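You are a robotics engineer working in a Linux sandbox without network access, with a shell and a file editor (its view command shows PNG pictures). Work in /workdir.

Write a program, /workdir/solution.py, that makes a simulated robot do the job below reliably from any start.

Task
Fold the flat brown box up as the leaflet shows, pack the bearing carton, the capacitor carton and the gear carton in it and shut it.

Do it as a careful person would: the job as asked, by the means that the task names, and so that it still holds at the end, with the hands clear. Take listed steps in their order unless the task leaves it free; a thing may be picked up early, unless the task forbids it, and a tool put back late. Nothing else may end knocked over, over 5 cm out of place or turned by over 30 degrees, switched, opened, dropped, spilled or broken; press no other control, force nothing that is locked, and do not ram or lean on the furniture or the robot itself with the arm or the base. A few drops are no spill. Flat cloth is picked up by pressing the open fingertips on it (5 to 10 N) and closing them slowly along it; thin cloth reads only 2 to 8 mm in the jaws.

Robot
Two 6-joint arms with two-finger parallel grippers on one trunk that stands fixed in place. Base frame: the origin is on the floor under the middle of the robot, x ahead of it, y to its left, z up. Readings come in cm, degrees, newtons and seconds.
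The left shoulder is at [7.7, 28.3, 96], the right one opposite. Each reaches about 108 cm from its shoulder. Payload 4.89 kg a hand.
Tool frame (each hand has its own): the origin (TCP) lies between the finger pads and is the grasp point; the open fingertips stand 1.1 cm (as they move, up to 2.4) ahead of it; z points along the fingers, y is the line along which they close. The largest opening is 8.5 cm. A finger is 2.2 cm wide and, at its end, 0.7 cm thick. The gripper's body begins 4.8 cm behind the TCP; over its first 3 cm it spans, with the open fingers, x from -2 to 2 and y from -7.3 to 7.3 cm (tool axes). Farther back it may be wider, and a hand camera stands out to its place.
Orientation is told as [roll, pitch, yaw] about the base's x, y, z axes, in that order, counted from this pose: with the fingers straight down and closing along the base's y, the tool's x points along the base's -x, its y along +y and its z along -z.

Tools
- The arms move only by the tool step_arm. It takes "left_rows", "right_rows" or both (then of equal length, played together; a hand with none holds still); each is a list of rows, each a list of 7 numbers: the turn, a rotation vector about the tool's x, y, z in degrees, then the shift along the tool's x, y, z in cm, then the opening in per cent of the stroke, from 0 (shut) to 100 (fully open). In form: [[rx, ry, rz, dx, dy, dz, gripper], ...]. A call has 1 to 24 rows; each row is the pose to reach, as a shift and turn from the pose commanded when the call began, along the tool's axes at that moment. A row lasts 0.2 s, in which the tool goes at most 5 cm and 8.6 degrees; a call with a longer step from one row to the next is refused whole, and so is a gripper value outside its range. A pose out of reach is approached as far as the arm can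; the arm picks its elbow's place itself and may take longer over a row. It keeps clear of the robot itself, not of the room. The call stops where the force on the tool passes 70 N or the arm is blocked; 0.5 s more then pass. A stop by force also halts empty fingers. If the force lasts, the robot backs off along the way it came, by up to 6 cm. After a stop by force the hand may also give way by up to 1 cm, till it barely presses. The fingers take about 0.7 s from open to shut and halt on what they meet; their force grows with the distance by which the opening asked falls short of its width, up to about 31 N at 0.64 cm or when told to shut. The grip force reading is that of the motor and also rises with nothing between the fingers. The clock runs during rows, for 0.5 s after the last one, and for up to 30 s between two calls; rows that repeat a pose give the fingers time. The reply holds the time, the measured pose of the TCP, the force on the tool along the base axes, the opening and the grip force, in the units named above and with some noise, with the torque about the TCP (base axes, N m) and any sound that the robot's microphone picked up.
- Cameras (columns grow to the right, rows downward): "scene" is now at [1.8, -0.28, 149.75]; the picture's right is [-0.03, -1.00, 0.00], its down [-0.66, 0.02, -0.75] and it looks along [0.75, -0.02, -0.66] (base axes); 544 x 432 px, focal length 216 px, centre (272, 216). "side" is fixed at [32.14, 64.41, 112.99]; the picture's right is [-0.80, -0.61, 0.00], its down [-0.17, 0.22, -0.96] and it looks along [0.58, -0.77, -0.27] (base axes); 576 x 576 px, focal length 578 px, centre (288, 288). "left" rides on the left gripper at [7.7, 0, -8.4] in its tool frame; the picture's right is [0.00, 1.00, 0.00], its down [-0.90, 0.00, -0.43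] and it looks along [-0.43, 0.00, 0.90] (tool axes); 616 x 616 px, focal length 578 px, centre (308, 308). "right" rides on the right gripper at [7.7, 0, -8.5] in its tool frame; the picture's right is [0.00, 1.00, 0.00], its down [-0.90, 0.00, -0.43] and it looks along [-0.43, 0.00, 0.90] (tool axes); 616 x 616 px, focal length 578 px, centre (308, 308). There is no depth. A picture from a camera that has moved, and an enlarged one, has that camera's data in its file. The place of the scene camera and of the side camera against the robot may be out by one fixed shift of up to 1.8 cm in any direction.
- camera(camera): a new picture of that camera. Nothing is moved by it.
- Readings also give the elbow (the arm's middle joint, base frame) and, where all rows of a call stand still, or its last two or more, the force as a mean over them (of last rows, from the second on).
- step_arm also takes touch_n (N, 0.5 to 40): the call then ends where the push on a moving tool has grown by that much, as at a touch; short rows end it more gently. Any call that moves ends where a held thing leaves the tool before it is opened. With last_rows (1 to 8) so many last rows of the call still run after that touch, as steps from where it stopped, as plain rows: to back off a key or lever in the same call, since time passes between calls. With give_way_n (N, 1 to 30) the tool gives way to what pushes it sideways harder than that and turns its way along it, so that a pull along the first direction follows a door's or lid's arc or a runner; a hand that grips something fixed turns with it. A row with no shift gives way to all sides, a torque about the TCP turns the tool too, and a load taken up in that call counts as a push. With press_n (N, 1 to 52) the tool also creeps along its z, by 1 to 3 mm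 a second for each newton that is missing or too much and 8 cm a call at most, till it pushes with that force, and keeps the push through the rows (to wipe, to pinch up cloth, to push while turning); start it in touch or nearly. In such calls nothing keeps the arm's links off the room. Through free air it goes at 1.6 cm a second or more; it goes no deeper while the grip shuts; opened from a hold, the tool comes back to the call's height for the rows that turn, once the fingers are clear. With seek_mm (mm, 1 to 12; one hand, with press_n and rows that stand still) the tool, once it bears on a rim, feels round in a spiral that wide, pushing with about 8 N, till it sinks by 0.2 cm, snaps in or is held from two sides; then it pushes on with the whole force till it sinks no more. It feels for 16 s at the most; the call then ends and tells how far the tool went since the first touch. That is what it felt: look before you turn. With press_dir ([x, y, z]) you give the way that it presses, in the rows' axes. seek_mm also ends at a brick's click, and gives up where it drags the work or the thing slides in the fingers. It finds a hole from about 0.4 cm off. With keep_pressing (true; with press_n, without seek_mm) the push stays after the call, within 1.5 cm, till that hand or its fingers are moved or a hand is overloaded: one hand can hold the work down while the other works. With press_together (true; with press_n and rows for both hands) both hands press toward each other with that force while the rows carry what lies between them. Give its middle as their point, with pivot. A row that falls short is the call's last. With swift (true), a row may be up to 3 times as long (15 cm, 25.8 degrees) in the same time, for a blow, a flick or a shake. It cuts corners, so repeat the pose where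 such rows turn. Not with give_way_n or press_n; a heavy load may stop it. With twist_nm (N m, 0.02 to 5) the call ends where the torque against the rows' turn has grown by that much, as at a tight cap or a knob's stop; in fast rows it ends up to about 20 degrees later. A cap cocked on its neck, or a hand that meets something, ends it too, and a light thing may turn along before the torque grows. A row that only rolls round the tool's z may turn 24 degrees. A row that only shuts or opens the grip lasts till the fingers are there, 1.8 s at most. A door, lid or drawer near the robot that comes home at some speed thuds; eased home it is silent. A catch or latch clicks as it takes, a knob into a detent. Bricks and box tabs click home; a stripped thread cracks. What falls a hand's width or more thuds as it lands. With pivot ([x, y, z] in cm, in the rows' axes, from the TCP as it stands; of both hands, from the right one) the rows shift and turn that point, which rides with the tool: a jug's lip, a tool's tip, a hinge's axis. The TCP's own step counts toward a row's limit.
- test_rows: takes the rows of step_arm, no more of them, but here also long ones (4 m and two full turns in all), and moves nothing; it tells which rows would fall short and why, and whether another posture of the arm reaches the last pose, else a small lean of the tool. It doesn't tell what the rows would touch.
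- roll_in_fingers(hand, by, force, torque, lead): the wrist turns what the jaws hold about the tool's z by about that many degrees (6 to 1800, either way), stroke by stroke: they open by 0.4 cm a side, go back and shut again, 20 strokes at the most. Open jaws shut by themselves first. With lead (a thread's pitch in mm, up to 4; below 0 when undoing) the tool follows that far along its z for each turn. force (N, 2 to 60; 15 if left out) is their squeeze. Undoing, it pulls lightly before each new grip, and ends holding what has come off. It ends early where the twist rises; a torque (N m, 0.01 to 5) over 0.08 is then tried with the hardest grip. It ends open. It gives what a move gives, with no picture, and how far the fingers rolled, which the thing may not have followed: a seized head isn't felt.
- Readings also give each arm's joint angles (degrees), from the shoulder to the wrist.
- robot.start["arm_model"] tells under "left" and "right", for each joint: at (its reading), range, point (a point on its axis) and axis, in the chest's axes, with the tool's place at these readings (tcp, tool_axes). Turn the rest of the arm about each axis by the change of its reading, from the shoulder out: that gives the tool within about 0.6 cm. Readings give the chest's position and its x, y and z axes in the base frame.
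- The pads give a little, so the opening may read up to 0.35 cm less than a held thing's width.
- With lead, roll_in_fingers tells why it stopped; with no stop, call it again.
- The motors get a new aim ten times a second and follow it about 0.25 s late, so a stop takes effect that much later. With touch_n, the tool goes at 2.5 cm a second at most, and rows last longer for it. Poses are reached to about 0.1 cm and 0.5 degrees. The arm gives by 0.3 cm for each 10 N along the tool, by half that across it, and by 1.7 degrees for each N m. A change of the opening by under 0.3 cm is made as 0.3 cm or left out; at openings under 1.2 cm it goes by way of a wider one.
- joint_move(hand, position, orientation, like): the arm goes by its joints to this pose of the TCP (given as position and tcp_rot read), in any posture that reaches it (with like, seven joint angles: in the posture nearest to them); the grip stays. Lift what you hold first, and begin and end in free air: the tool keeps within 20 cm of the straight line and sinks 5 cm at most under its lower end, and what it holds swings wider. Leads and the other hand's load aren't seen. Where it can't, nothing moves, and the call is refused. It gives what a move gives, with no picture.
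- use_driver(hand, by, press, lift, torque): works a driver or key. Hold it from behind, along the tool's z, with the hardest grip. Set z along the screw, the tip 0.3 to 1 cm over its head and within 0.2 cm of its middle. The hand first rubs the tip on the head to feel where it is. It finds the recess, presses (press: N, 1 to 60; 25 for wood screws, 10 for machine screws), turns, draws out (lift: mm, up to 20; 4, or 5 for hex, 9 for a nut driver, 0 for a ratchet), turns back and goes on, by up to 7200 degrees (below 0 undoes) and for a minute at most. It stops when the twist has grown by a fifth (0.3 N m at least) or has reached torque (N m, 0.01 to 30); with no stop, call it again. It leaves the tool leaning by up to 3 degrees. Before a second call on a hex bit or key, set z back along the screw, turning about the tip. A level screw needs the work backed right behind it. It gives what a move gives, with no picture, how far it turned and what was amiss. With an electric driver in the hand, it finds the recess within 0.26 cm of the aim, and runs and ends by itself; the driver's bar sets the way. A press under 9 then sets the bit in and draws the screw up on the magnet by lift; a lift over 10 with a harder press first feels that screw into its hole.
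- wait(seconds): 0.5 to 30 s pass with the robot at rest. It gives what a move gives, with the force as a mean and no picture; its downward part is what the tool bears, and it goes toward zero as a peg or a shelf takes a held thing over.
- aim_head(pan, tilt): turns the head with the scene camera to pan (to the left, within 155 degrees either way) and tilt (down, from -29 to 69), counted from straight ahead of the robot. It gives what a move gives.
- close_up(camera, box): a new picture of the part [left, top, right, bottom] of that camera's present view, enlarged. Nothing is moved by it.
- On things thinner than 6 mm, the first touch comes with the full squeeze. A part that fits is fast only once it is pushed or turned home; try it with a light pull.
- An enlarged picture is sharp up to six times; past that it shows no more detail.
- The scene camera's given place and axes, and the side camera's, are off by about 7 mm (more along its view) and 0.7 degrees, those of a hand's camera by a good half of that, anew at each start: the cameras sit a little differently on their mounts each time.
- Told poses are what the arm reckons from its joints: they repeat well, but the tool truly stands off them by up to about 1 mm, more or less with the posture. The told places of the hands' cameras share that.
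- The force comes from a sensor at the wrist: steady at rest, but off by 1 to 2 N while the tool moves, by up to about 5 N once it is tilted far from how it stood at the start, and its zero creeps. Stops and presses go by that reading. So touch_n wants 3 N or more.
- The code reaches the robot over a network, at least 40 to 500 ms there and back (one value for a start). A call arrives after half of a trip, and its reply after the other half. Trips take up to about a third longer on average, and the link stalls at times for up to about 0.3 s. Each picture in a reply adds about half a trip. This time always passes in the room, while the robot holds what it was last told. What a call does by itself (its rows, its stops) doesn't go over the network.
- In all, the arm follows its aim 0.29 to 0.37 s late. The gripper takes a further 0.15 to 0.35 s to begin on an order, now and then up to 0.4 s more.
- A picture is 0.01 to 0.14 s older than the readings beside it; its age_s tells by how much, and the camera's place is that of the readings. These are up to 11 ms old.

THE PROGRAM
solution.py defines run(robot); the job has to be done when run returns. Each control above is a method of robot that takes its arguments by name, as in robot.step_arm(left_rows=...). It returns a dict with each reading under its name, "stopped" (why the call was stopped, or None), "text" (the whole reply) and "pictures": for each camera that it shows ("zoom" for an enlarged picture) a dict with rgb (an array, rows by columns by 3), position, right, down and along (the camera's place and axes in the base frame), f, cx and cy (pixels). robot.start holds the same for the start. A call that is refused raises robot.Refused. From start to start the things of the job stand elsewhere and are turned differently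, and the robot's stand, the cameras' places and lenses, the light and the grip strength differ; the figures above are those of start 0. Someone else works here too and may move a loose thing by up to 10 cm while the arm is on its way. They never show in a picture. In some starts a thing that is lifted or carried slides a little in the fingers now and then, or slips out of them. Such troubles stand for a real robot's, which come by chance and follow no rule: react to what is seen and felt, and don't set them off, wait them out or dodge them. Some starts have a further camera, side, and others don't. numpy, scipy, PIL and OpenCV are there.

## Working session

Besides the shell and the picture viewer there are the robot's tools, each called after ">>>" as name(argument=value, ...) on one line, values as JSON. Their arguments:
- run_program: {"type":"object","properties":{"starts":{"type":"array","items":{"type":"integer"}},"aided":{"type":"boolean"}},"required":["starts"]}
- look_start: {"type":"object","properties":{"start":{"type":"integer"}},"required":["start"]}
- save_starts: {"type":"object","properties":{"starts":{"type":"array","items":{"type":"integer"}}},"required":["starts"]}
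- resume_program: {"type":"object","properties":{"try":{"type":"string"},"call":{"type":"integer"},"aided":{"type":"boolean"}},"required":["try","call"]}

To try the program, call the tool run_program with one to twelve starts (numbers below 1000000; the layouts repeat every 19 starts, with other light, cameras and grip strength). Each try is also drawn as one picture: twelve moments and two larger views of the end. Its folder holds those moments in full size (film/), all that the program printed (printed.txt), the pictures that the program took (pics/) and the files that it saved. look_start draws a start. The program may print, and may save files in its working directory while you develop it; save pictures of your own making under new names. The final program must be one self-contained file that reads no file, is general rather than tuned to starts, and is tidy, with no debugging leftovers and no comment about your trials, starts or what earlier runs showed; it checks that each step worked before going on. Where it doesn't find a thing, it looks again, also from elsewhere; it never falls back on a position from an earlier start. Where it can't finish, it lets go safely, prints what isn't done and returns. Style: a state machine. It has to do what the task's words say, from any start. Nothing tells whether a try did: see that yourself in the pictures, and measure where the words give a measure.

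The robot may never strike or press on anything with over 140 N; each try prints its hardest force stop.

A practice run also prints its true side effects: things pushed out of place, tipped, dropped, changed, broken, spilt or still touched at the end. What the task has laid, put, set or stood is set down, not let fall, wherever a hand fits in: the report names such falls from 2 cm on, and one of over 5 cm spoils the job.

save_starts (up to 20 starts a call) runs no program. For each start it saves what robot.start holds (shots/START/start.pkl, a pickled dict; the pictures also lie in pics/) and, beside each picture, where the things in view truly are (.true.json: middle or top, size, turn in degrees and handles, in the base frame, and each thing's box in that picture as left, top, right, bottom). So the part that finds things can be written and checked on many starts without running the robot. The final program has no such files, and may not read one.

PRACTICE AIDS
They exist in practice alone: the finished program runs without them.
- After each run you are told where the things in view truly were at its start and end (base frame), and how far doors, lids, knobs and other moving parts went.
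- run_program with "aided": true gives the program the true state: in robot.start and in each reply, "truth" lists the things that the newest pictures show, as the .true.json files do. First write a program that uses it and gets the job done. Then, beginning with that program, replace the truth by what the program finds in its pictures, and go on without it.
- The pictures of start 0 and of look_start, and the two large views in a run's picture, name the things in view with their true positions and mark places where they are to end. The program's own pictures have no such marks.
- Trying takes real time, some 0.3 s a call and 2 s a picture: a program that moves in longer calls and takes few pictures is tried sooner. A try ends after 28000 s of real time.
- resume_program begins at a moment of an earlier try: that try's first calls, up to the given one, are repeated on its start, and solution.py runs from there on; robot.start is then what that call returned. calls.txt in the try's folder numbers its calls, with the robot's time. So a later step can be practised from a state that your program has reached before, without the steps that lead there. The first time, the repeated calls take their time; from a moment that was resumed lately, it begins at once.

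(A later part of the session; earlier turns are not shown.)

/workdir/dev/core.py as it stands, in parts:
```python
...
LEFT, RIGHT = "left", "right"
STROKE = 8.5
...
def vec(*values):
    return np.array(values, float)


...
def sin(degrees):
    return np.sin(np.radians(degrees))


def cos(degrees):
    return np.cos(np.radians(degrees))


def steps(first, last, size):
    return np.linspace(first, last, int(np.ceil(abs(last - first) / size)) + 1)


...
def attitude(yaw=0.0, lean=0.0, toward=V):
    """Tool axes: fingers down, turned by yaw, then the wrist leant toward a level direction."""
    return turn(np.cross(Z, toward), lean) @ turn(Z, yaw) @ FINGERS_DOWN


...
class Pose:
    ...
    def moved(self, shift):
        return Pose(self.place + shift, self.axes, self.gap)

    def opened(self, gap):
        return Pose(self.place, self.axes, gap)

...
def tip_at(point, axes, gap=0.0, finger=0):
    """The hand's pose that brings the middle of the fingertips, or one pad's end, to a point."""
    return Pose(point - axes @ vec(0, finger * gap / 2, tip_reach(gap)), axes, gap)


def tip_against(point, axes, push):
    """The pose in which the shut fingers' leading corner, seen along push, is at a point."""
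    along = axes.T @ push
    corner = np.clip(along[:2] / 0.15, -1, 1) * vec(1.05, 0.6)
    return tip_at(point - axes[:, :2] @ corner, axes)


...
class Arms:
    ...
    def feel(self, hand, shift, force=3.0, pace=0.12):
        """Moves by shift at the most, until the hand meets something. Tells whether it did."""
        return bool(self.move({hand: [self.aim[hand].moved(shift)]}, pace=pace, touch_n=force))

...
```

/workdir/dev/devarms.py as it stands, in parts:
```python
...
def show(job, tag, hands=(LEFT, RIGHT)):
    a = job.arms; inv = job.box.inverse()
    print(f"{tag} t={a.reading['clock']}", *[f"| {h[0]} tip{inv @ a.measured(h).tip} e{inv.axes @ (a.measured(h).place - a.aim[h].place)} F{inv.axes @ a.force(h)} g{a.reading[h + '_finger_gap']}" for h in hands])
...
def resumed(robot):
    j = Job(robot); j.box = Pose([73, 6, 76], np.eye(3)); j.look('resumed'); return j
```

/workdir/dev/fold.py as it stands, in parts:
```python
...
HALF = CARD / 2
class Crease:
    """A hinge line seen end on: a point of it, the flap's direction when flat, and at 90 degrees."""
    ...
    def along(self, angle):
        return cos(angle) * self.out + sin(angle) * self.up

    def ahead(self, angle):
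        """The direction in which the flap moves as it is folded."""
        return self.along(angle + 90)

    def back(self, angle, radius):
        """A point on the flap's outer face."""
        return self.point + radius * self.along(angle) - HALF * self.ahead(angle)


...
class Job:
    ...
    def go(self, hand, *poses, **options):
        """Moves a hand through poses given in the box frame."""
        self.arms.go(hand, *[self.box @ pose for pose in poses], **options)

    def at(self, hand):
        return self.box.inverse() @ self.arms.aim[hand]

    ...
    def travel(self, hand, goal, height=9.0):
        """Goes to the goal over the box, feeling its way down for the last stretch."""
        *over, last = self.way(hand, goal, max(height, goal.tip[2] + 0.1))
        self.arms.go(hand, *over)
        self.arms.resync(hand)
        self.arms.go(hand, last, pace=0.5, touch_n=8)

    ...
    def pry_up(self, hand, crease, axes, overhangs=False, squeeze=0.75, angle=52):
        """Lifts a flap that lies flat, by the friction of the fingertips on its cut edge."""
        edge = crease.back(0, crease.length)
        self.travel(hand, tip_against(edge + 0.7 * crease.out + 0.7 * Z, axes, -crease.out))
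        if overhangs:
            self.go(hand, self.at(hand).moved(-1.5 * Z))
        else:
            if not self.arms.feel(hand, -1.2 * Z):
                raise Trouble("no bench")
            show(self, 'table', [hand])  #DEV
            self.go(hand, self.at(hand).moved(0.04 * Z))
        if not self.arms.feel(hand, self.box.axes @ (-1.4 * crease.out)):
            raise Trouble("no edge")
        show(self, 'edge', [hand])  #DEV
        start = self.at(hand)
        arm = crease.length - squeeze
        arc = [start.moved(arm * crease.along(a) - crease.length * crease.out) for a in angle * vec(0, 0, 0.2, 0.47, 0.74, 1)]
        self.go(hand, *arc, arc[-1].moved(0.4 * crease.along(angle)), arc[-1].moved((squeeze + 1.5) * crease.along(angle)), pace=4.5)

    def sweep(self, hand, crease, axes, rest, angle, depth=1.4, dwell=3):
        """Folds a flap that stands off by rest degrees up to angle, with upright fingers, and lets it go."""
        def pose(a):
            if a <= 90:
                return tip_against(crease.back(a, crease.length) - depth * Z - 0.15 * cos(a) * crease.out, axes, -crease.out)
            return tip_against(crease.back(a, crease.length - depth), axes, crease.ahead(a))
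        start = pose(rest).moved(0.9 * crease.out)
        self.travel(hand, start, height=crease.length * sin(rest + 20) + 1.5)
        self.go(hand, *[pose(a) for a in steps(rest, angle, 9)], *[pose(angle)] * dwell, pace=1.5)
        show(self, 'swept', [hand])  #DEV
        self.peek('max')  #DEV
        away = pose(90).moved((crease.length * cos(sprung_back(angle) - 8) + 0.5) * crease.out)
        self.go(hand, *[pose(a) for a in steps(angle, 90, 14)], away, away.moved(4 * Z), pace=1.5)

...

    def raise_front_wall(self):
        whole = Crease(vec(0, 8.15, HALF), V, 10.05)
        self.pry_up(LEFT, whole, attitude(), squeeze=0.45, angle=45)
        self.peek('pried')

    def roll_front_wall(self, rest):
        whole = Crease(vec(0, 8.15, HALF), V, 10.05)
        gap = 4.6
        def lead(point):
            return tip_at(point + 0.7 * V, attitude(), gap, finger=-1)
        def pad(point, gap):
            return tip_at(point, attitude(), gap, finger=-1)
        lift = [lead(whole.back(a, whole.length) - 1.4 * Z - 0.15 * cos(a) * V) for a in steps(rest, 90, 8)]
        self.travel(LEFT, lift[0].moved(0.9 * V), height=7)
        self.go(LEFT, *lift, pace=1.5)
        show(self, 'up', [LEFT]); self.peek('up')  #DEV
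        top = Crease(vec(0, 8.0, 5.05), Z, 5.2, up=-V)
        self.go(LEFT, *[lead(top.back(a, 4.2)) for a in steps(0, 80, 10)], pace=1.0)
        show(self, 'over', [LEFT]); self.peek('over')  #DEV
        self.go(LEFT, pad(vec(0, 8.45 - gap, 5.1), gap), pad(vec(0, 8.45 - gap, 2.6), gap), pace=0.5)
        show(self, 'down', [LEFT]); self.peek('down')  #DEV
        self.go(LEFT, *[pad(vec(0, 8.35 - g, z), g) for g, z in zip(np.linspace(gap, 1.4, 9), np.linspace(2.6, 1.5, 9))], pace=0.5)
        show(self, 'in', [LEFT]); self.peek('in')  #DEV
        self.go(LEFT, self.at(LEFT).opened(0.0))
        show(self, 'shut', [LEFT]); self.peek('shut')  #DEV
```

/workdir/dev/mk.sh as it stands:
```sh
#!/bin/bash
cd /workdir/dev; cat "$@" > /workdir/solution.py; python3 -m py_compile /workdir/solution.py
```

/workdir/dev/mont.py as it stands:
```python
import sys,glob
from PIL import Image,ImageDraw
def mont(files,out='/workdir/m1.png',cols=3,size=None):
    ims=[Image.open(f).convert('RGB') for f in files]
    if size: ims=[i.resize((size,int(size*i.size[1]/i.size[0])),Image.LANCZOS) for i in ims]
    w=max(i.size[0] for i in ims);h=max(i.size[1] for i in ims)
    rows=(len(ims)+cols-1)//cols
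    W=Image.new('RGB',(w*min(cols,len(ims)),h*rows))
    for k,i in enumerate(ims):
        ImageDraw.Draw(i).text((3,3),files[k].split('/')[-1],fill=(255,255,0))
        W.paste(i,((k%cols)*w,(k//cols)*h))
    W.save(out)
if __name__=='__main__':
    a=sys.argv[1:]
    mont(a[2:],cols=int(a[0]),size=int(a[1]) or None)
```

>>> resume_program(try="016_start0", call=36, aided=true)

```text
start 0: the program crashed; ended at 149 s after 42 calls; force stops 0; side effects: spares box is still touched; picture: runs/019_start0/film.png
truly, at the start (base frame, cm): flat brown box middle [81.0, 0.3, 76.1], turned 161.0 degrees; bearing carton middle [100.8, 11.0, 77.2], turned -95.0 degrees; flat brown box inside top [81.0, 0.1, 76.3], turned 161.0 degrees; capacitor carton middle [99.9, 1.7, 77.3], turned -103.0 degrees; gear carton middle [97.9, -7.9, 77.1], turned -91.0 degrees; flat brown box right lid wing middle [64.7, -16.3, 76.1], turned to 0.0 degrees (shut 90.0, open 0.0); flat brown box right back ear middle [67.2, -6.1, 76.1], turned to 0.0 degrees (shut 90.0, open 0.0); flat brown box lid middle [74.3, -19.2, 76.1], turned to 0.0 degrees (shut 90.0, open 0.0); flat brown box lid flap middle [71.2, -28.3, 76.1], turned to 0.0 degrees (shut 90.0, open 0.0); flat brown box right front ear middle [74.0, 14.0, 76.1], turned to -0.0 degrees (shut 90.0, open 0.0); flat brown box back wall middle [77.6, -9.7, 76.1], turned to -0.0 degrees (shut 90.0, open 0.0); flat brown box right side middle [70.5, 3.9, 76.1], turned to 0.0 degrees (shut 90.0, open 0.0); test block lid middle [97.3, 35.0, 79.0], turned to -0.0 degrees (shut 0.0, open 100.0); flat brown box inner wall middle [86.2, 15.4, 76.1], turned to 0.0 degrees (shut 90.0, open 0.0); flat brown box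 wall top middle [85.3, 12.9, 76.1], turned to -0.0 degrees (shut 90.0, open 0.0); quick-connect test block middle [98.0, 35.0, 78.1], turned -90.0 degrees
truly, at the end (base frame, cm): flat brown box middle [73.7, 5.9, 76.1], turned 179.0 degrees; bearing carton middle [100.8, 11.0, 77.2], turned -95.0 degrees; flat brown box inside top [73.7, 5.8, 76.3], turned 179.0 degrees; capacitor carton middle [99.9, 1.7, 77.3], turned -103.0 degrees; gear carton middle [97.9, -7.9, 77.1], turned -91.0 degrees; flat brown box inner wall middle [73.9, 21.9, 76.3], turned to -0.2 degrees (shut 90.0, open 0.0); flat brown box back wall middle [73.6, -4.6, 76.2], turned to 0.3 degrees (shut 90.0, open 0.0); flat brown box wall top middle [73.8, 19.3, 76.2], turned to -0.4 degrees (shut 90.0, open 0.0); flat brown box left side middle [82.9, 5.8, 78.5], turned to 77.3 degrees (shut 90.0, open 0.0); flat brown box right side middle [64.6, 6.0, 78.5], turned to 79.6 degrees (shut 90.0, open 0.0); flat brown box left back ear middle [82.9, -4.7, 78.4], turned to -3.5 degrees (shut 90.0, open 0.0); flat brown box right back ear middle [64.2, -4.5, 78.4], turned to -6.0 degrees (shut 90.0, open 0.0); flat brown box front wall middle [73.8, 16.5, 76.2], turned to 1.1 degrees (shut 90.0, open 0.0); flat brown box right front ear middle [67.6, 13.7, 79.0], turned to 91.9 degrees (shut 90.0, open 0.0); flat brown box left front ear middle [80.1, 13.7, 79.1], turned to 90.3 degrees (shut 90.0, open 0.0); flat brown box lid middle [73.5, -14.7, 76.2], turned to -0.3 degrees (shut 90.0, open 0.0)
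truly, parts that move: flat brown box right lid wing turns from 90 (shut) to 0 (open) degrees: 0 at the start, 0 to 0 on the way, 0 at the end; flat brown box right back ear turns from 90 (shut) to 0 (open) degrees: 0 at the start, -18.8 to 0 on the way, -6 at the end; flat brown box lid turns from 90 (shut) to 0 (open) degrees: 0 at the start, -0.3 to 0 on the way, -0.3 at the end; flat brown box lid flap turns from 90 (shut) to 0 (open) degrees: 0 at the start, 0 to 0 on the way, 0 at the end; flat brown box right front ear turns from 90 (shut) to 0 (open) degrees: -0 at the start, -18.8 to 164.1 on the way, 91.9 at the end; flat brown box back wall turns from 90 (shut) to 0 (open) degrees: -0 at the start, -0 to 0.3 on the way, 0.3 at the end; flat brown box right side turns from 90 (shut) to 0 (open) degrees: 0 at the start, 0 to 143 on the way, 79.6 at the end; test block lid turns from 0 (shut) to 100 (open) degrees: -0 at the start, -0 to -0 on the way, -0 at the end
e box[0.  0.  0.1] yaw -1.0 tilt 0 nS=74 fS=83 fFE=-4 fBE=-4 unseen:IW,FLAP,nW
swept t=94.0 | l tip[-7.02  1.    2.3 ] e[-0.18  0.    0.32] F[-7.14  1.58  8.19] g0.0
     > max box[0.1 0.  0.1] yaw -1.0 tilt 0 nS=143 fS=83 nFE=-19 fFE=-4 nBE=-19 fBE=-4 unseen:FLAP,nW,fW
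     > side box[0.1 0.  0.1] yaw -1.0 tilt 0 nS=83 fS=83 nFE=-6 fFE=-4 nBE=-6 fBE=-4 unseen:IW,FLAP,nW
ear t=109.7 | l tip[6.27 3.91 1.61] e[-0.04 -0.01 -0.01] F[-0.42 -0.42  0.55] g0.0
     > max box[0.1 0.  0.1] yaw -1.0 tilt 0 nS=83 fS=77 nFE=-6 fFE=162 nBE=-6 fBE=-4 unseen:FLAP,nW,fW
     > ear box[0.1 0.  0.1] yaw -1.0 tilt 0 nS=83 fS=77 nFE=-6 fFE=90 nBE=-6 fBE=-4 unseen:FLAP,nW,fW
ear t=125.3 | l tip[-6.34  3.93  1.63] e[-0.02  0.01  0.01] F[ 0.59 -0.19  0.39] g0.0
     > max box[0.1 0.  0.1] yaw -1.0 tilt 0 nS=80 fS=77 nFE=164 fFE=90 nBE=-6 fBE=-4 unseen:FLAP,nW,fW
     > ear box[0.1 0.  0.1] yaw -1.0 tilt 0 nS=80 fS=77 nFE=92 fFE=90 nBE=-6 fBE=-4 unseen:FLAP,nW,fW
     >  box[0.1 0.  0.1] yaw -1.0 tilt 0 nS=80 fS=77 nFE=92 fFE=90 nBE=-6 fBE=-4 unseen:FLAP,nW,fW
table t=137.6 | l tip[-0.04 19.51 -0.02] e[-0.03  0.01  0.  ] F[-2.1   0.08  4.  ] g0.0
edge t=140.9 | l tip[-0.06 18.84  0.  ] e[-0.05 -0.   -0.02] F[ 0.29  1.1  -0.2 ] g0.0
     > pried box[0.  0.  0.1] yaw -1.0 tilt 0 nS=80 fS=77 nFE=92 fFE=90 nBE=-6 fBE=-4 FW=1 unseen:FLAP,nW,fW
     >  box[0.  0.  0.1] yaw -1.0 tilt 0 nS=80 fS=77 nFE=92 fFE=90 nBE=-6 fBE=-4 FW=1 unseen:FLAP,nW,fW
Traceback (most recent call last):
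  File "solution.py", line 445, in run
    j.roll_front_wall(j.T['front wall']['now'] if 'front wall' in j.T else 18)
    ~~~~~~~~~~~~~~~~~^^^^^^^^^^^^^^^^^^^^^^^^^^^^^^^^^^^^^^^^^^^^^^^^^^^^^^^^^
  File "solution.py", line 370, in roll_front_wall
    self.travel(LEFT, lift[0].moved(0.9 * V), height=7)
    ~~~~~~~~~~~^^^^^^^^^^^^^^^^^^^^^^^^^^^^^^^^^^^^^^^^
  File "solution.py", line 270, in travel
    self.arms.go(hand, last, pace=0.5, touch_n=8)
    ~~~~~~~~~~~~^^^^^^^^^^^^^^^^^^^^^^^^^^^^^^^^^
  File "solution.py", line 177, in go
    raise Trouble(f"the {hand} arm was stopped: {stopped}")
<run_path>.Trouble: the left arm was stopped: stopped in row 17 (left hand): the force on the tool changed by as much as was asked; the commanded pose now lies on the row's line, as far along as the tool got
```

```bash
cd /workdir/dev; tail -16 ../runs/019_start0/calls.txt | tr '\n' ';'; cat > d1.py <<'EOF'
def trial(j, axes, squeeze, angle, length, shares, pace=4.5):
    self = j; hand = LEFT
    crease = Crease(vec(0, 18.2 - length, HALF), V, length)
    edge = crease.back(0, crease.length)
    self.travel(hand, tip_against(edge + 0.5 * crease.out + 0.5 * Z, axes, -crease.out), height=1.5)
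    self.arms.feel(hand, -1.2 * Z); show(j, 'table', [LEFT])
    self.go(hand, self.at(hand).moved(0.04 * Z))
    self.arms.feel(hand, self.box.axes @ (-1.4 * crease.out)); show(j, 'edge', [LEFT])
    start = self.at(hand)
    arm = crease.length - squeeze
    arc = [start.moved(arm * crease.along(a) - crease.length * crease.out) for a in angle * vec(*shares)]
    self.go(hand, *[arc[0]] * 3); show(j, 'preload', [LEFT])
    for p in arc[1:]:
        self.go(hand, p); show(j, 'up', [LEFT]); j.peek()
    self.go(hand, arc[-1].moved(2 * V)); j.look()
def run(robot):
    j = resumed(robot)
    trial(j, attitude(), 0.45, 8, 10.05, (0, .3, 1))
    trial(j, attitude(-90), 0.45, 8, 10.05, (0, .3, 1))
    trial(j, attitude(-90), 0.7, 16, 10.05, (0, .5, 1))
EOF
./mk.sh core.py fold.py devarms.py d1.py
```

```text
63 121.7 s step_arm;64 125.3 s step_arm;65 125.4 s close_up;66 128.8 s step_arm;67 128.9 s close_up;68 129.2 s close_up;69 131.0 s step_arm;70 135.1 s step_arm;71 137.6 s step_arm;72 138.5 s step_arm;73 140.9 s step_arm;74 143.2 s step_arm;75 143.3 s close_up;76 143.5 s close_up;77 145.4 s step_arm;78 149.3 s step_arm;
```

>>> resume_program(try="019_start0", call=68, aided=true)

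```text
start 0: the program ran to its end; ended at 169 s after 39 calls; force stops 0; side effects: spares box is still touched; picture: runs/020_start0/film.png
truly, at the start (base frame, cm): flat brown box middle [81.0, 0.3, 76.1], turned 161.0 degrees; bearing carton middle [100.8, 11.0, 77.2], turned -95.0 degrees; flat brown box inside top [81.0, 0.1, 76.3], turned 161.0 degrees; capacitor carton middle [99.9, 1.7, 77.3], turned -103.0 degrees; gear carton middle [97.9, -7.9, 77.1], turned -91.0 degrees; flat brown box right lid wing middle [64.7, -16.3, 76.1], turned to 0.0 degrees (shut 90.0, open 0.0); flat brown box right back ear middle [67.2, -6.1, 76.1], turned to 0.0 degrees (shut 90.0, open 0.0); flat brown box lid middle [74.3, -19.2, 76.1], turned to 0.0 degrees (shut 90.0, open 0.0); flat brown box lid flap middle [71.2, -28.3, 76.1], turned to 0.0 degrees (shut 90.0, open 0.0); flat brown box right front ear middle [74.0, 14.0, 76.1], turned to -0.0 degrees (shut 90.0, open 0.0); flat brown box back wall middle [77.6, -9.7, 76.1], turned to -0.0 degrees (shut 90.0, open 0.0); flat brown box right side middle [70.5, 3.9, 76.1], turned to 0.0 degrees (shut 90.0, open 0.0); test block lid middle [97.3, 35.0, 79.0], turned to -0.0 degrees (shut 0.0, open 100.0); flat brown box inner wall middle [86.2, 15.4, 76.1], turned to 0.0 degrees (shut 90.0, open 0.0); flat brown box wall top middle [85.3, 12.9, 76.1], turned to -0.0 degrees (shut 90.0, open 0.0); quick-connect test block middle [98.0, 35.0, 78.1], turned -90.0 degrees
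truly, at the end (base frame, cm): flat brown box middle [73.7, 5.8, 76.1], turned 179.0 degrees; bearing carton middle [100.8, 11.0, 77.2], turned -95.0 degrees; flat brown box inside top [73.7, 5.6, 76.3], turned 179.0 degrees; capacitor carton middle [99.9, 1.7, 77.3], turned -103.0 degrees; gear carton middle [97.9, -7.9, 77.1], turned -91.0 degrees; flat brown box inner wall middle [73.9, 21.8, 76.2], turned to 0.2 degrees (shut 90.0, open 0.0); flat brown box back wall middle [73.6, -4.8, 76.1], turned to 0.2 degrees (shut 90.0, open 0.0); flat brown box wall top middle [73.9, 19.1, 76.2], turned to 0.1 degrees (shut 90.0, open 0.0); flat brown box left side middle [82.9, 5.7, 78.5], turned to 77.3 degrees (shut 90.0, open 0.0); flat brown box right side middle [64.6, 5.9, 78.5], turned to 79.5 degrees (shut 90.0, open 0.0); flat brown box front wall middle [73.8, 16.3, 76.2], turned to 0.2 degrees (shut 90.0, open 0.0); flat brown box left back ear middle [82.9, -4.9, 78.4], turned to -3.5 degrees (shut 90.0, open 0.0); flat brown box right back ear middle [64.2, -4.6, 78.4], turned to -5.9 degrees (shut 90.0, open 0.0); flat brown box right front ear middle [67.6, 13.6, 79.0], turned to 91.9 degrees (shut 90.0, open 0.0); flat brown box left front ear middle [80.1, 13.5, 79.1], turned to 90.3 degrees (shut 90.0, open 0.0); flat brown box lid middle [73.5, -14.9, 76.2], turned to -0.2 degrees (shut 90.0, open 0.0)
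truly, parts that move: flat brown box right lid wing turns from 90 (shut) to 0 (open) degrees: 0 at the start, 0 to 0 on the way, 0 at the end; flat brown box right back ear turns from 90 (shut) to 0 (open) degrees: 0 at the start, -18.8 to 0 on the way, -5.9 at the end; flat brown box lid turns from 90 (shut) to 0 (open) degrees: 0 at the start, -0.3 to 0 on the way, -0.2 at the end; flat brown box lid flap turns from 90 (shut) to 0 (open) degrees: 0 at the start, 0 to 0 on the way, 0 at the end; flat brown box right front ear turns from 90 (shut) to 0 (open) degrees: -0 at the start, -18.8 to 164.1 on the way, 91.9 at the end; flat brown box back wall turns from 90 (shut) to 0 (open) degrees: -0 at the start, -0 to 0.3 on the way, 0.2 at the end; flat brown box right side turns from 90 (shut) to 0 (open) degrees: 0 at the start, 0 to 143 on the way, 79.5 at the end; test block lid turns from 0 (shut) to 100 (open) degrees: -0 at the start, -0 to -0 on the way, -0 at the end
     > resumed box[ 0.7 -0.1  0.1] yaw -1.0 tilt 0 nS=80 fS=77 nFE=92 fFE=90 nBE=-6 fBE=-4 unseen:FLAP,nW,fW
table t=134.5 | l tip[ 0.02 19.32 -0.01] e[0.02 0.02 0.  ] F[ 0.91 -0.49  1.7 ] g0.0
edge t=137.5 | l tip[ 0.04 18.82  0.05] e[ 0.05 -0.    0.02] F[0.99 1.31 0.  ] g0.0
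preload t=138.9 | l tip[ 0.05 18.73  0.02] e[ 0.05  0.34 -0.01] F[0.68 8.73 0.5 ] g0.0
up t=139.8 | l tip[ 0.04 18.71  0.4 ] e[ 0.04  0.33 -0.03] F[1.51 8.42 0.3 ] g0.0
     >  box[0.  0.  0.1] yaw -1.0 tilt 0 nS=80 fS=77 nFE=92 fFE=90 nBE=-6 fBE=-4 FW=1 WT=2 IW=1 unseen:FLAP,nW,fW
up t=141.2 | l tip[ 0.02 18.58  1.32] e[ 0.03  0.28 -0.05] F[1.82 7.82 0.8 ] g0.0
     >  box[0.  0.  0.1] yaw -1.0 tilt 0 nS=80 fS=77 nFE=92 fFE=90 nBE=-6 fBE=-4 FW=3 WT=4 IW=4 unseen:FLAP,nW,fW
     >  box[0.  0.  0.1] yaw -1.0 tilt 0 nS=80 fS=77 nFE=92 fFE=90 nBE=-6 fBE=-4 WT=1 IW=1 unseen:FLAP,nW,fW
table t=149.2 | l tip[ 0.02 19.75 -0.02] e[0.01 0.   0.  ] F[ 1.31 -0.69  2.4 ] g0.0
edge t=152.2 | l tip[ 0.02 19.31  0.05] e[0.02 0.   0.03] F[0.4 0.4 0. ] g0.0
preload t=153.5 | l tip[ 0.06 19.29  0.01] e[ 0.06  0.41 -0.01] F[-2.06  8.85  0.71] g0.0
up t=154.5 | l tip[ 0.06 19.25  0.38] e[ 0.06  0.38 -0.04] F[-0.3  9.2  0.6] g0.0
     >  box[0.  0.  0.1] yaw -1.0 tilt 0 nS=80 fS=77 nFE=92 fFE=90 nBE=-6 fBE=-4 FW=2 WT=1 IW=1 unseen:FLAP,nW,fW
up t=155.6 | l tip[ 0.05 19.15  1.34] e[ 0.05  0.36 -0.02] F[0.39 9.6  0.5 ] g0.0
     >  box[0.  0.  0.1] yaw -1.0 tilt 0 nS=80 fS=77 nFE=92 fFE=90 nBE=-6 fBE=-4 FW=4 WT=4 IW=4 unseen:FLAP,nW,fW
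     >  box[0.  0.  0.1] yaw -1.0 tilt 0 nS=80 fS=77 nFE=92 fFE=90 nBE=-6 fBE=-4 WT=1 IW=1 unseen:FLAP,nW,fW
table t=161.2 | l tip[ 0.06 19.68 -0.02] e[ 0.05 -0.07  0.  ] F[ 0.9  -0.39  2.1 ] g0.0
edge t=164.2 | l tip[ 0.02 19.28  0.01] e[ 0.02 -0.   -0.01] F[-0.5  -0.41  0.6 ] g0.0
preload t=165.5 | l tip[ 0.08 19.19  0.06] e[0.08 0.58 0.04] F[ 0.14 14.18  0.46] g0.0
up t=166.5 | l tip[ 0.08 19.02  1.36] e[0.07 0.5  0.04] F[ 0.15 13.6   1.5 ] g0.0
     >  box[ 0.  -0.1  0.1] yaw -1.0 tilt 0 nS=80 fS=77 nFE=92 fFE=90 nBE=-6 fBE=-4 FW=3 WT=6 IW=5 unseen:FLAP,nW,fW
up t=167.6 | l tip[ 0.09 18.64  2.63] e[0.09 0.39 0.03] F[ 0.88 10.91  2.7 ] g0.0
     >  box[ 0.  -0.1  0.1] yaw -1.0 tilt 0 nS=80 fS=77 nFE=92 fFE=90 nBE=-6 fBE=-4 FW=5 WT=11 IW=11 unseen:FLAP,nW,fW
     >  box[ 0.  -0.1  0.1] yaw -1.0 tilt 0 nS=80 fS=77 nFE=92 fFE=90 nBE=-6 fBE=-4 unseen:FLAP,nW,fW
```

```bash
cd /workdir/dev
python3 - <<'EOF'
s=open('fold.py').read()
a=s.index('    def raise_front_wall(self')
s=s[:a]+'''    def raise_front_wall(self):
        inner = Crease(vec(0, 13.3, HALF), V, 4.9)
        self.pry_up(LEFT, inner, attitude(), squeeze=0.65, angle=65)
        self.peek('pried')

    def roll_front_wall(self, rest):
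        gap = 4.6
        outer = Crease(vec(0, 8.15, HALF), V, 4.8)

        def pad(point, gap):
            return tip_at(point, attitude(), gap, finger=-1)

        def lead(wall, roll):
            inner = Crease(outer.point + 4.8 * outer.along(wall) + 0.69 * outer.along(wall + roll / 2), V, 4.56)
            if wall + roll <= 90:
                return pad(inner.back(wall + roll, 4.56) - 1.3 * Z + 0.7 * V, gap)
            return pad(inner.back(wall + roll, 3.2) + 0.7 * V, gap)

        def through(*states):
            return [lead(*state) for a, b in zip(states, states[1:]) for state in np.linspace(a, b, 5)[1:]]

        self.travel(LEFT, lead(0, rest).moved(0.9 * V), height=6)
        self.go(LEFT, lead(0, rest), *through((0, rest), (20, 70)), pace=0.8)
        show(self, 'up', [LEFT]); self.peek('up')  #DEV
        self.go(LEFT, *through((20, 70), (55, 80)), pace=0.8)
        show(self, 'up', [LEFT]); self.peek('up')  #DEV
        self.go(LEFT, *through((55, 80), (90, 90)), pace=0.8)
        show(self, 'over', [LEFT]); self.peek('over')  #DEV
        self.go(LEFT, pad(vec(0, 8.45 - gap, 5.1), gap), pad(vec(0, 8.45 - gap, 2.8), gap), pace=0.5)
        show(self, 'down', [LEFT]); self.peek('down')  #DEV
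        self.go(LEFT, *[pad(vec(0, 8.35 - g, z), g) for g, z in zip(np.linspace(gap, 1.4, 9), np.linspace(2.8, 1.5, 9))], pace=0.5)
        show(self, 'in', [LEFT]); self.peek('in')  #DEV
        self.go(LEFT, self.at(LEFT).opened(0.0))
        show(self, 'shut', [LEFT]); self.peek('shut')  #DEV
'''
s=s.replace("vec(0, 0, 0.2, 0.47, 0.74, 1)","vec(0, 0, 0.15, 0.35, 0.55, 0.78, 1, 1)")
open('fold.py','w').write(s)
EOF
cat > d1.py <<'EOF'
def run(robot):
    j = resumed(robot)
    j.raise_front_wall(); j.look()
    j.roll_front_wall(24)
EOF
./mk.sh core.py fold.py devarms.py d1.py
```

```text
(no output)
```

>>> resume_program(try="019_start0", call=68, aided=true)

```text
start 0: the program ran to its end; ended at 165 s after 25 calls; force stops 0; side effects: spares box is still touched; picture: runs/021_start0/film.png
truly, at the start (base frame, cm): flat brown box middle [81.0, 0.3, 76.1], turned 161.0 degrees; bearing carton middle [100.8, 11.0, 77.2], turned -95.0 degrees; flat brown box inside top [81.0, 0.1, 76.3], turned 161.0 degrees; capacitor carton middle [99.9, 1.7, 77.3], turned -103.0 degrees; gear carton middle [97.9, -7.9, 77.1], turned -91.0 degrees; flat brown box right lid wing middle [64.7, -16.3, 76.1], turned to 0.0 degrees (shut 90.0, open 0.0); flat brown box right back ear middle [67.2, -6.1, 76.1], turned to 0.0 degrees (shut 90.0, open 0.0); flat brown box lid middle [74.3, -19.2, 76.1], turned to 0.0 degrees (shut 90.0, open 0.0); flat brown box lid flap middle [71.2, -28.3, 76.1], turned to 0.0 degrees (shut 90.0, open 0.0); flat brown box right front ear middle [74.0, 14.0, 76.1], turned to -0.0 degrees (shut 90.0, open 0.0); flat brown box back wall middle [77.6, -9.7, 76.1], turned to -0.0 degrees (shut 90.0, open 0.0); flat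 brown box right side middle [70.5, 3.9, 76.1], turned to 0.0 degrees (shut 90.0, open 0.0); test block lid middle [97.3, 35.0, 79.0], turned to -0.0 degrees (shut 0.0, open 100.0); flat brown box inner wall middle [86.2, 15.4, 76.1], turned to 0.0 degrees (shut 90.0, open 0.0); flat brown box wall top middle [85.3, 12.9, 76.1], turned to -0.0 degrees (shut 90.0, open 0.0); quick-connect test block middle [98.0, 35.0, 78.1], turned -90.0 degrees
truly, at the end (base frame, cm): flat brown box middle [73.7, 5.9, 76.1], turned 179.0 degrees; bearing carton middle [100.8, 11.0, 77.2], turned -95.0 degrees; flat brown box inside top [73.7, 5.7, 76.3], turned 179.0 degrees; capacitor carton middle [99.9, 1.7, 77.3], turned -103.0 degrees; gear carton middle [97.9, -7.9, 77.1], turned -91.0 degrees; flat brown box front wall middle [73.8, 16.4, 76.2], turned to -0.0 degrees (shut 90.0, open 0.0); flat brown box right front ear middle [67.6, 13.7, 79.0], turned to 91.9 degrees (shut 90.0, open 0.0); flat brown box left front ear middle [80.1, 13.6, 79.1], turned to 90.3 degrees (shut 90.0, open 0.0); flat brown box back wall middle [73.6, -4.7, 76.2], turned to 0.3 degrees (shut 90.0, open 0.0); flat brown box wall top middle [73.9, 19.2, 76.2], turned to 3.5 degrees (shut 90.0, open 0.0); flat brown box inner wall middle [73.9, 21.7, 77.1], turned to 18.4 degrees (shut 90.0, open 0.0); flat brown box left side middle [82.9, 5.8, 78.5], turned to 77.3 degrees (shut 90.0, open 0.0); flat brown box right side middle [64.6, 6.0, 78.5], turned to 79.5 degrees (shut 90.0, open 0.0); flat brown box left back ear middle [82.9, -4.8, 78.4], turned to -3.5 degrees (shut 90.0, open 0.0); flat brown box right back ear middle [64.2, -4.5, 78.4], turned to -5.9 degrees (shut 90.0, open 0.0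); flat brown box lid middle [73.5, -14.8, 76.2], turned to -0.3 degrees (shut 90.0, open 0.0)
truly, parts that move: flat brown box right lid wing turns from 90 (shut) to 0 (open) degrees: 0 at the start, 0 to 0 on the way, 0 at the end; flat brown box right back ear turns from 90 (shut) to 0 (open) degrees: 0 at the start, -6 to 0 on the way, -5.9 at the end; flat brown box lid turns from 90 (shut) to 0 (open) degrees: 0 at the start, -0.3 to 0 on the way, -0.3 at the end; flat brown box lid flap turns from 90 (shut) to 0 (open) degrees: 0 at the start, 0 to 0 on the way, 0 at the end; flat brown box right front ear turns from 90 (shut) to 0 (open) degrees: -0 at the start, -0 to 91.9 on the way, 91.9 at the end; flat brown box back wall turns from 90 (shut) to 0 (open) degrees: -0 at the start, -0 to 0.3 on the way, 0.3 at the end; flat brown box right side turns from 90 (shut) to 0 (open) degrees: 0 at the start, 0 to 79.6 on the way, 79.5 at the end; test block lid turns from 0 (shut) to 100 (open) degrees: -0 at the start, -0 to -0 on the way, -0 at the end
     > resumed box[ 0.7 -0.1  0.1] yaw -1.0 tilt 0 nS=80 fS=77 nFE=92 fFE=90 nBE=-6 unseen:fBE,FLAP,nW
table t=138.0 | l tip[ 0.04 19.46 -0.01] e[ 0.04 -0.04  0.  ] F[ 1.5  -0.28  1.5 ] g0.0
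edge t=141.4 | l tip[ 0.   18.83  0.  ] e[ 0.01 -0.   -0.03] F[0.59 0.81 0.3 ] g0.0
     > pried box[0.  0.  0.1] yaw -1.0 tilt 0 nS=80 fS=77 nFE=92 fFE=90 nBE=-6 fBE=-4 WT=4 IW=17 unseen:FLAP,nW,fW
     >  box[0.  0.  0.1] yaw -1.0 tilt 0 nS=80 fS=77 nFE=92 fFE=90 nBE=-6 fBE=-4 WT=4 IW=17 unseen:FLAP,nW,fW
up t=152.9 | l tip[-0.01 16.21  5.58] e[-0.01  0.   -0.03] F[0.4 0.  0.3] g4.59
     > up box[0.  0.  0.1] yaw -1.0 tilt 0 nS=80 fS=77 nFE=92 fFE=90 nBE=-6 fBE=-4 WT=4 IW=18 unseen:FLAP,nW,fW
up t=155.4 | l tip[ 0.02 11.67  7.1 ] e[ 0.02 -0.02 -0.03] F[0.1 0.1 0.8] g4.55
     > up box[0.  0.  0.1] yaw -1.0 tilt 0 nS=80 fS=77 nFE=92 fFE=90 nBE=-6 fBE=-4 WT=4 IW=18 unseen:FLAP,nW,fW
over t=158.0 | l tip[0.01 7.48 5.52] e[ 0.01  0.02 -0.06] F[ 0.2 -0.4  0.6] g4.55
     > over box[0.  0.  0.1] yaw -1.0 tilt 0 nS=80 fS=77 nFE=92 fFE=90 nBE=-6 fBE=-4 WT=4 IW=18 unseen:FLAP,nW,fW
down t=160.5 | l tip[0.   6.12 2.75] e[ 0.   -0.03 -0.05] F[ 0.  -0.2  0.5] g4.55
     > down box[0.  0.  0.1] yaw -1.0 tilt 0 nS=80 fS=77 nFE=92 fFE=90 nBE=-6 fBE=-4 WT=4 IW=18 unseen:FLAP,nW,fW
in t=163.3 | l tip[-0.04  7.65  1.48] e[-0.04 -0.   -0.02] F[ 0.21 -0.9   0.4 ] g1.41
     > in box[0.  0.  0.1] yaw -1.0 tilt 0 nS=80 fS=77 nFE=92 fFE=90 nBE=-6 fBE=-4 WT=4 IW=18 unseen:FLAP,nW,fW
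shut t=164.8 | l tip[-0.03  7.62  1.48] e[-0.03 -0.03 -0.01] F[-0.15 -0.85  0.4 ] g0.0
     > shut box[0.  0.  0.1] yaw -1.0 tilt 0 nS=80 fS=77 nFE=92 fFE=90 nBE=-6 fBE=-4 WT=4 IW=18 unseen:FLAP,nW,fW
```

```bash
cd /workdir/dev; grep -n . ../runs/021_start0/calls.txt | sed -n '69,80p' | tr '\n' ';'; python3 - <<'EOF'
s=open('fold.py').read()
s=s.replace('''    def back(self, angle, radius):''','''    def pushed(self, angle, depth=1.4):
        """Where an upright finger's leading corner has to be to hold the flap at this angle."""
        if angle > 90:
            return self.back(angle, self.length - depth)
        point = self.back(angle, self.length) - depth * Z - 0.55 * cos(angle) ** 2 * self.out
        return vec(point[0], point[1], max(point[2], 0.3))

    def back(self, angle, radius):''')
a=s.index('    def sweep(self'); b=s.index("        show(self, 'swept'")
s=s[:a]+'''    def sweep(self, hand, crease, axes, rest, angle, dwell=3):
        """Folds a flap that stands off by rest degrees up to angle, with upright fingers, and lets it go."""
        def pose(a):
            return tip_against(crease.pushed(a), axes, crease.ahead(max(a, 90)))
        start = pose(rest).moved(1.3 * crease.out)
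        self.travel(hand, start, height=crease.length * sin(rest + 20) + 1.5)
        self.go(hand, *[pose(a) for a in steps(rest, angle, 9)], *[pose(angle)] * dwell, pace=1.0)
'''+s[b:]
s=s.replace('''            if wall + roll <= 90:
                return pad(inner.back(wall + roll, 4.56) - 1.3 * Z + 0.7 * V, gap)
            return pad(inner.back(wall + roll, 3.2) + 0.7 * V, gap)
''','''            return pad(inner.pushed(wall + roll) + 0.7 * V, gap)
''').replace("wall + roll / 2","wall + roll / 3").replace("lead(0, rest).moved(0.9 * V)","lead(0, rest).moved(1.3 * V)")
s=s.replace("*through((0, rest), (20, 70))","*through((0, rest), (4, 45), (18, 72))").replace("through((20, 70), (55, 80))","through((18, 72), (55, 80))")
open('fold.py','w').write(s)
EOF
cat > d1.py <<'EOF'
def run(robot):
    j = resumed(robot)
    j.roll_front_wall(16)
EOF
./mk.sh core.py fold.py devarms.py d1.py
```

```text
69:69 129.4 s camera;70:70 129.6 s close_up;71:71 131.4 s step_arm;72:72 135.5 s step_arm;73:73 138.0 s step_arm;74:74 139.0 s step_arm;75:75 141.4 s step_arm;76:76 144.1 s step_arm;77:77 144.2 s camera;78:78 144.4 s close_up;79:79 144.6 s close_up;80:80 146.4 s step_arm;
```

>>> resume_program(try="021_start0", call=79, aided=true)

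```text
start 0: the program ran to its end; ended at 171 s after 17 calls; force stops 0; side effects: spares box is still touched; spares box front is still touched; spares box roll is still touched; spares box inner is still touched; picture: runs/022_start0/film.png
truly, at the start (base frame, cm): flat brown box middle [81.0, 0.3, 76.1], turned 161.0 degrees; bearing carton middle [100.8, 11.0, 77.2], turned -95.0 degrees; flat brown box inside top [81.0, 0.1, 76.3], turned 161.0 degrees; capacitor carton middle [99.9, 1.7, 77.3], turned -103.0 degrees; gear carton middle [97.9, -7.9, 77.1], turned -91.0 degrees; flat brown box right lid wing middle [64.7, -16.3, 76.1], turned to 0.0 degrees (shut 90.0, open 0.0); flat brown box right back ear middle [67.2, -6.1, 76.1], turned to 0.0 degrees (shut 90.0, open 0.0); flat brown box lid middle [74.3, -19.2, 76.1], turned to 0.0 degrees (shut 90.0, open 0.0); flat brown box lid flap middle [71.2, -28.3, 76.1], turned to 0.0 degrees (shut 90.0, open 0.0); flat brown box right front ear middle [74.0, 14.0, 76.1], turned to -0.0 degrees (shut 90.0, open 0.0); flat brown box back wall middle [77.6, -9.7, 76.1], turned to -0.0 degrees (shut 90.0, open 0.0); flat brown box right side middle [70.5, 3.9, 76.1], turned to 0.0 degrees (shut 90.0, open 0.0); test block lid middle [97.3, 35.0, 79.0], turned to -0.0 degrees (shut 0.0, open 100.0); flat brown box inner wall middle [86.2, 15.4, 76.1], turned to 0.0 degrees (shut 90.0, open 0.0); flat brown box wall top middle [85.3, 12.9, 76.1], turned to -0.0 degrees (shut 90.0, open 0.0); quick-connect test block middle [98.0, 35.0, 78.1], turned -90.0 degrees
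truly, at the end (base frame, cm): flat brown box middle [73.7, 5.9, 76.1], turned 179.0 degrees; bearing carton middle [100.8, 11.0, 77.2], turned -95.0 degrees; flat brown box inside top [73.7, 5.7, 76.3], turned 179.0 degrees; capacitor carton middle [99.9, 1.7, 77.3], turned -103.0 degrees; gear carton middle [97.9, -7.9, 77.1], turned -91.0 degrees; flat brown box wall top middle [73.8, 14.6, 81.3], turned to 15.8 degrees (shut 90.0, open 0.0); flat brown box inner wall middle [73.8, 12.2, 81.5], turned to 84.2 degrees (shut 90.0, open 0.0); flat brown box front wall middle [73.8, 14.4, 78.5], turned to 82.0 degrees (shut 90.0, open 0.0); flat brown box left front ear middle [80.0, 13.6, 79.0], turned to 89.4 degrees (shut 90.0, open 0.0); flat brown box right front ear middle [67.6, 13.7, 79.0], turned to 90.7 degrees (shut 90.0, open 0.0); flat brown box back wall middle [73.6, -4.7, 76.1], turned to 0.2 degrees (shut 90.0, open 0.0); flat brown box left side middle [82.8, 5.8, 78.5], turned to 79.7 degrees (shut 90.0, open 0.0); flat brown box right side middle [64.6, 6.0, 78.5], turned to 79.7 degrees (shut 90.0, open 0.0); flat brown box left back ear middle [82.8, -4.8, 78.5], turned to -3.5 degrees (shut 90.0, open 0.0); flat brown box right back ear middle [64.2, -4.5, 78.4], turned to -5.9 degrees (shut 90.0, open 0.0); flat brown box lid middle [73.5, -14.8, 76.2], turned to -0.2 degrees (shut 90.0, open 0.0)
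truly, parts that move: flat brown box right lid wing turns from 90 (shut) to 0 (open) degrees: 0 at the start, 0 to 0 on the way, 0 at the end; flat brown box right back ear turns from 90 (shut) to 0 (open) degrees: 0 at the start, -6 to 0 on the way, -5.9 at the end; flat brown box lid turns from 90 (shut) to 0 (open) degrees: 0 at the start, -0.3 to 0 on the way, -0.2 at the end; flat brown box lid flap turns from 90 (shut) to 0 (open) degrees: 0 at the start, 0 to 0 on the way, 0 at the end; flat brown box right front ear turns from 90 (shut) to 0 (open) degrees: -0 at the start, -0 to 97.1 on the way, 90.7 at the end; flat brown box back wall turns from 90 (shut) to 0 (open) degrees: -0 at the start, -0 to 0.3 on the way, 0.2 at the end; flat brown box right side turns from 90 (shut) to 0 (open) degrees: 0 at the start, 0 to 79.7 on the way, 79.7 at the end; test block lid turns from 0 (shut) to 100 (open) degrees: -0 at the start, -0 to -0 on the way, -0 at the end
     > resumed box[ 0.7 -0.1  0.1] yaw -1.0 tilt 0 nS=80 fS=77 nFE=92 fFE=90 nBE=-6 WT=4 IW=17 unseen:fBE,FLAP,nW
up t=153.6 | l tip[ 0.01 16.54  5.28] e[-0.    0.14  0.03] F[-0.24  3.6   0.6 ] g4.59
     > up box[0.  0.  0.1] yaw -1.0 tilt 0 nS=80 fS=77 nFE=92 fFE=90 nBE=-6 fBE=-4 FW=18 WT=21 IW=53 unseen:FLAP,nW,fW
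up t=156.3 | l tip[-0.01 11.95  7.19] e[-0.02  0.07  0.09] F[-0.92  1.99  2.4 ] g4.59
     > up box[0.  0.  0.1] yaw -1.0 tilt 0 nS=80 fS=77 nFE=92 fFE=90 nBE=-6 fBE=-4 FW=55 WT=20 IW=52 unseen:FLAP,nW,fW
over t=158.9 | l tip[-0.    7.71  5.92] e[-0.01  0.06  0.19] F[1.8  0.22 4.7 ] g4.81
     > over box[0.  0.  0.1] yaw -1.0 tilt 0 nS=80 fS=77 nFE=92 fFE=90 nBE=-6 fBE=-4 FW=78 WT=21 IW=64 unseen:FLAP,nW,fW
down t=162.2 | l tip[0.08 6.22 3.25] e[0.07 0.06 0.37] F[-0.54  3.29  7.3 ] g5.03
     > down box[0.  0.  0.1] yaw -1.0 tilt 0 nS=79 fS=79 nFE=97 fFE=97 nBE=-6 fBE=-4 FW=92 WT=19 IW=74 unseen:FLAP,nW,fW
in t=164.9 | l tip[0.1  7.62 2.26] e[ 0.08 -0.04  0.62] F[-3.2   0.06 12.7 ] g4.0
     > in box[0.  0.  0.1] yaw -1.0 tilt 0 nS=79 fS=79 nFE=91 fFE=90 nBE=-6 fBE=-4 FW=82 WT=16 IW=83 unseen:FLAP,nW,fW
shut t=170.9 | l tip[0.11 7.68 2.23] e[0.09 0.01 0.59] F[-3.01  0.81 12.36] g4.0
     > shut box[0.  0.  0.1] yaw -1.0 tilt 0 nS=80 fS=80 nFE=91 fFE=89 nBE=-6 fBE=-4 FW=82 WT=16 IW=84 unseen:FLAP,nW,fW
```

```bash
cd /workdir; python3 dev/mont.py 3 480 $(ls runs/022_start0/pics/*zoom.png | tail -6)
```

```text
(no output)
```

View /workdir/m1.png

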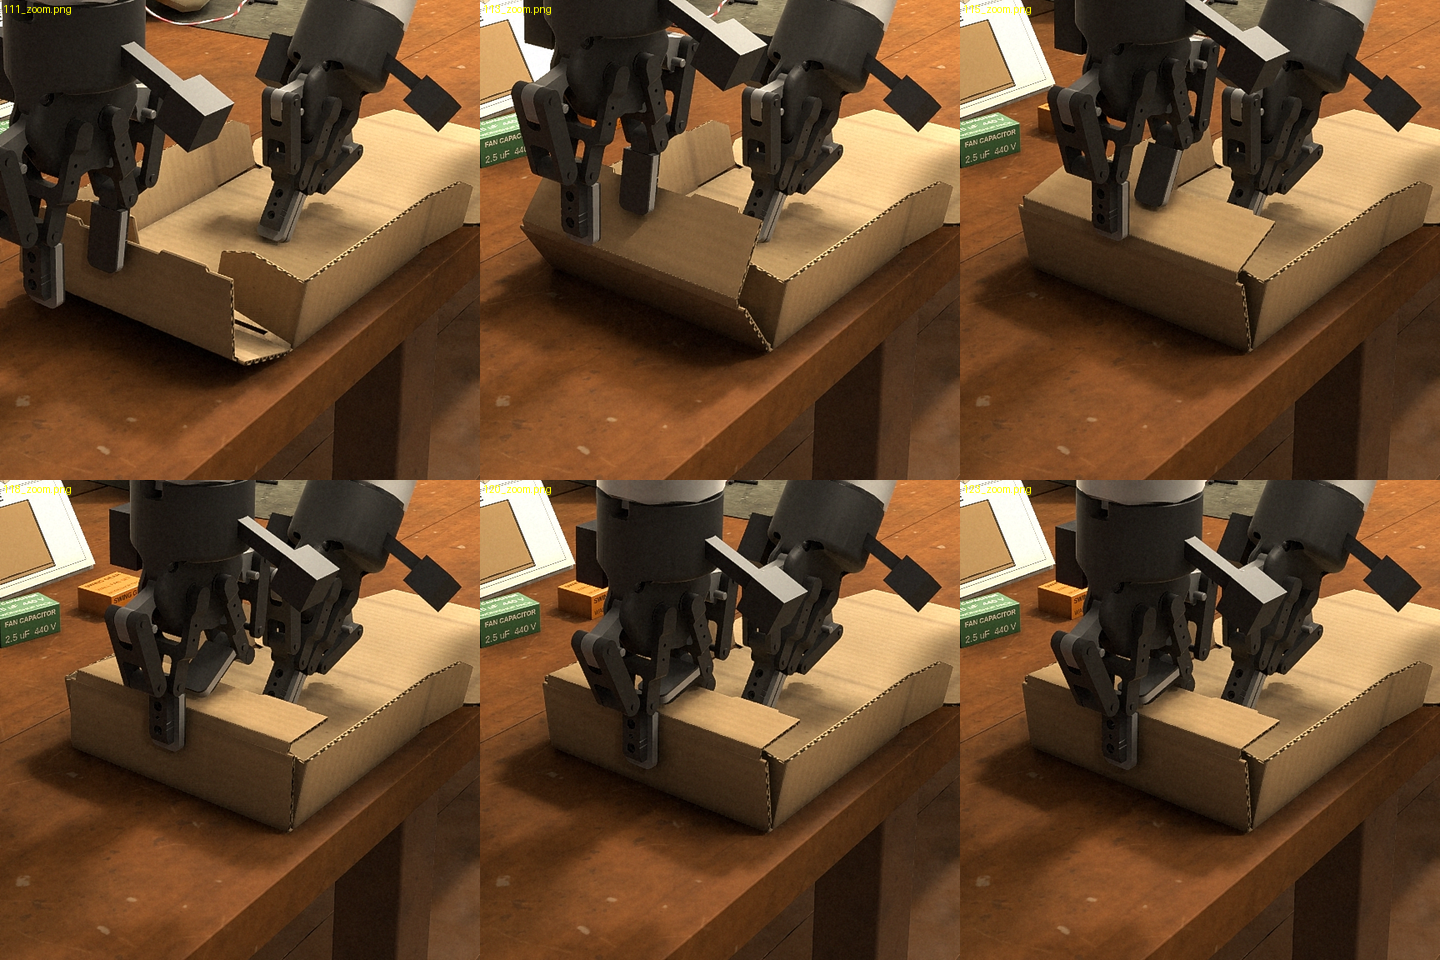

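```bash
cd /workdir/dev
python3 - <<'EOF'
s=open('fold.py').read()
a=s.index('    def roll_front_wall(self')
s=s[:a]+'''    @staticmethod
    def inner_crease(wall, roll):
        """The inner wall's crease when the front wall stands at wall and is rolled over by roll degrees."""
        outer = Crease(vec(0, 8.15, HALF), V, 4.8)
        return Crease(outer.point + 4.8 * outer.along(wall) + 0.69 * outer.along(wall + max(roll / 4, roll - 90)), V, 4.56)

    def sweep_front_wall(self):
        def lead(wall, roll):
            crease = self.inner_crease(wall, roll)
            return tip_against(crease.pushed(wall + roll), attitude(), crease.ahead(max(wall + roll, 90)))

        states = ((0, 16), (4, 45), (18, 72), (55, 75), (90, 85), (90, 115))
        way = [lead(*state) for a, b in zip(states, states[1:]) for state in np.linspace(a, b, 5)[1:]]
        self.travel(LEFT, lead(*states[0]).moved(1.3 * V), height=6)
        self.go(LEFT, lead(*states[0]), *way, *way[-1:] * 5, pace=0.9)
        show(self, 'over', [LEFT]); self.peek('over')  #DEV
        self.go(LEFT, *way[::-1][:13], way[-13].moved(3 * V + 5 * Z), pace=1.5)
        self.peek('rest')  #DEV

    def roll_front_wall(self):
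        def jaws(outer, inner):
            span = inner - outer
            return tip_at(outer, attitude(0, np.degrees(np.arctan2(span[2], -span[1])), V), np.linalg.norm(span), finger=1)

        wide = attitude(0, 55, V)
        start = tip_at(vec(0, 12.5, 1.7), wide, STROKE, finger=1)
        self.travel(LEFT, start.moved(-5 * wide[:, 2]), height=12)
        self.go(LEFT, start, tip_at(vec(0, 10.3, 1.9), wide, STROKE, 1), tip_at(vec(0, 8.3, 2.6), wide, STROKE, 1), pace=0.9)
        show(self, 'up', [LEFT]); self.peek('up')  #DEV
        for rolls in (steps(65, 105, 8), steps(113, 145, 8), steps(152, 180, 7)):
            way = [jaws(vec(0, 8.3, np.interp(roll, [140, 180], [2.6, 2.0])), self.inner_crease(90, roll).back(90 + roll, 3.0)) for roll in rolls]
            self.go(LEFT, *way, pace=0.5)
            show(self, 'roll', [LEFT]); self.peek('roll')  #DEV
        self.go(LEFT, self.at(LEFT).opened(0.0))
        show(self, 'shut', [LEFT]); self.peek('shut')  #DEV
'''
open('fold.py','w').write(s)
EOF
cat > d1.py <<'EOF'
def run(robot):
    j = resumed(robot)
    j.sweep_front_wall()
    j.roll_front_wall()
EOF
./mk.sh core.py fold.py devarms.py d1.py
```

```text
(no output)
```

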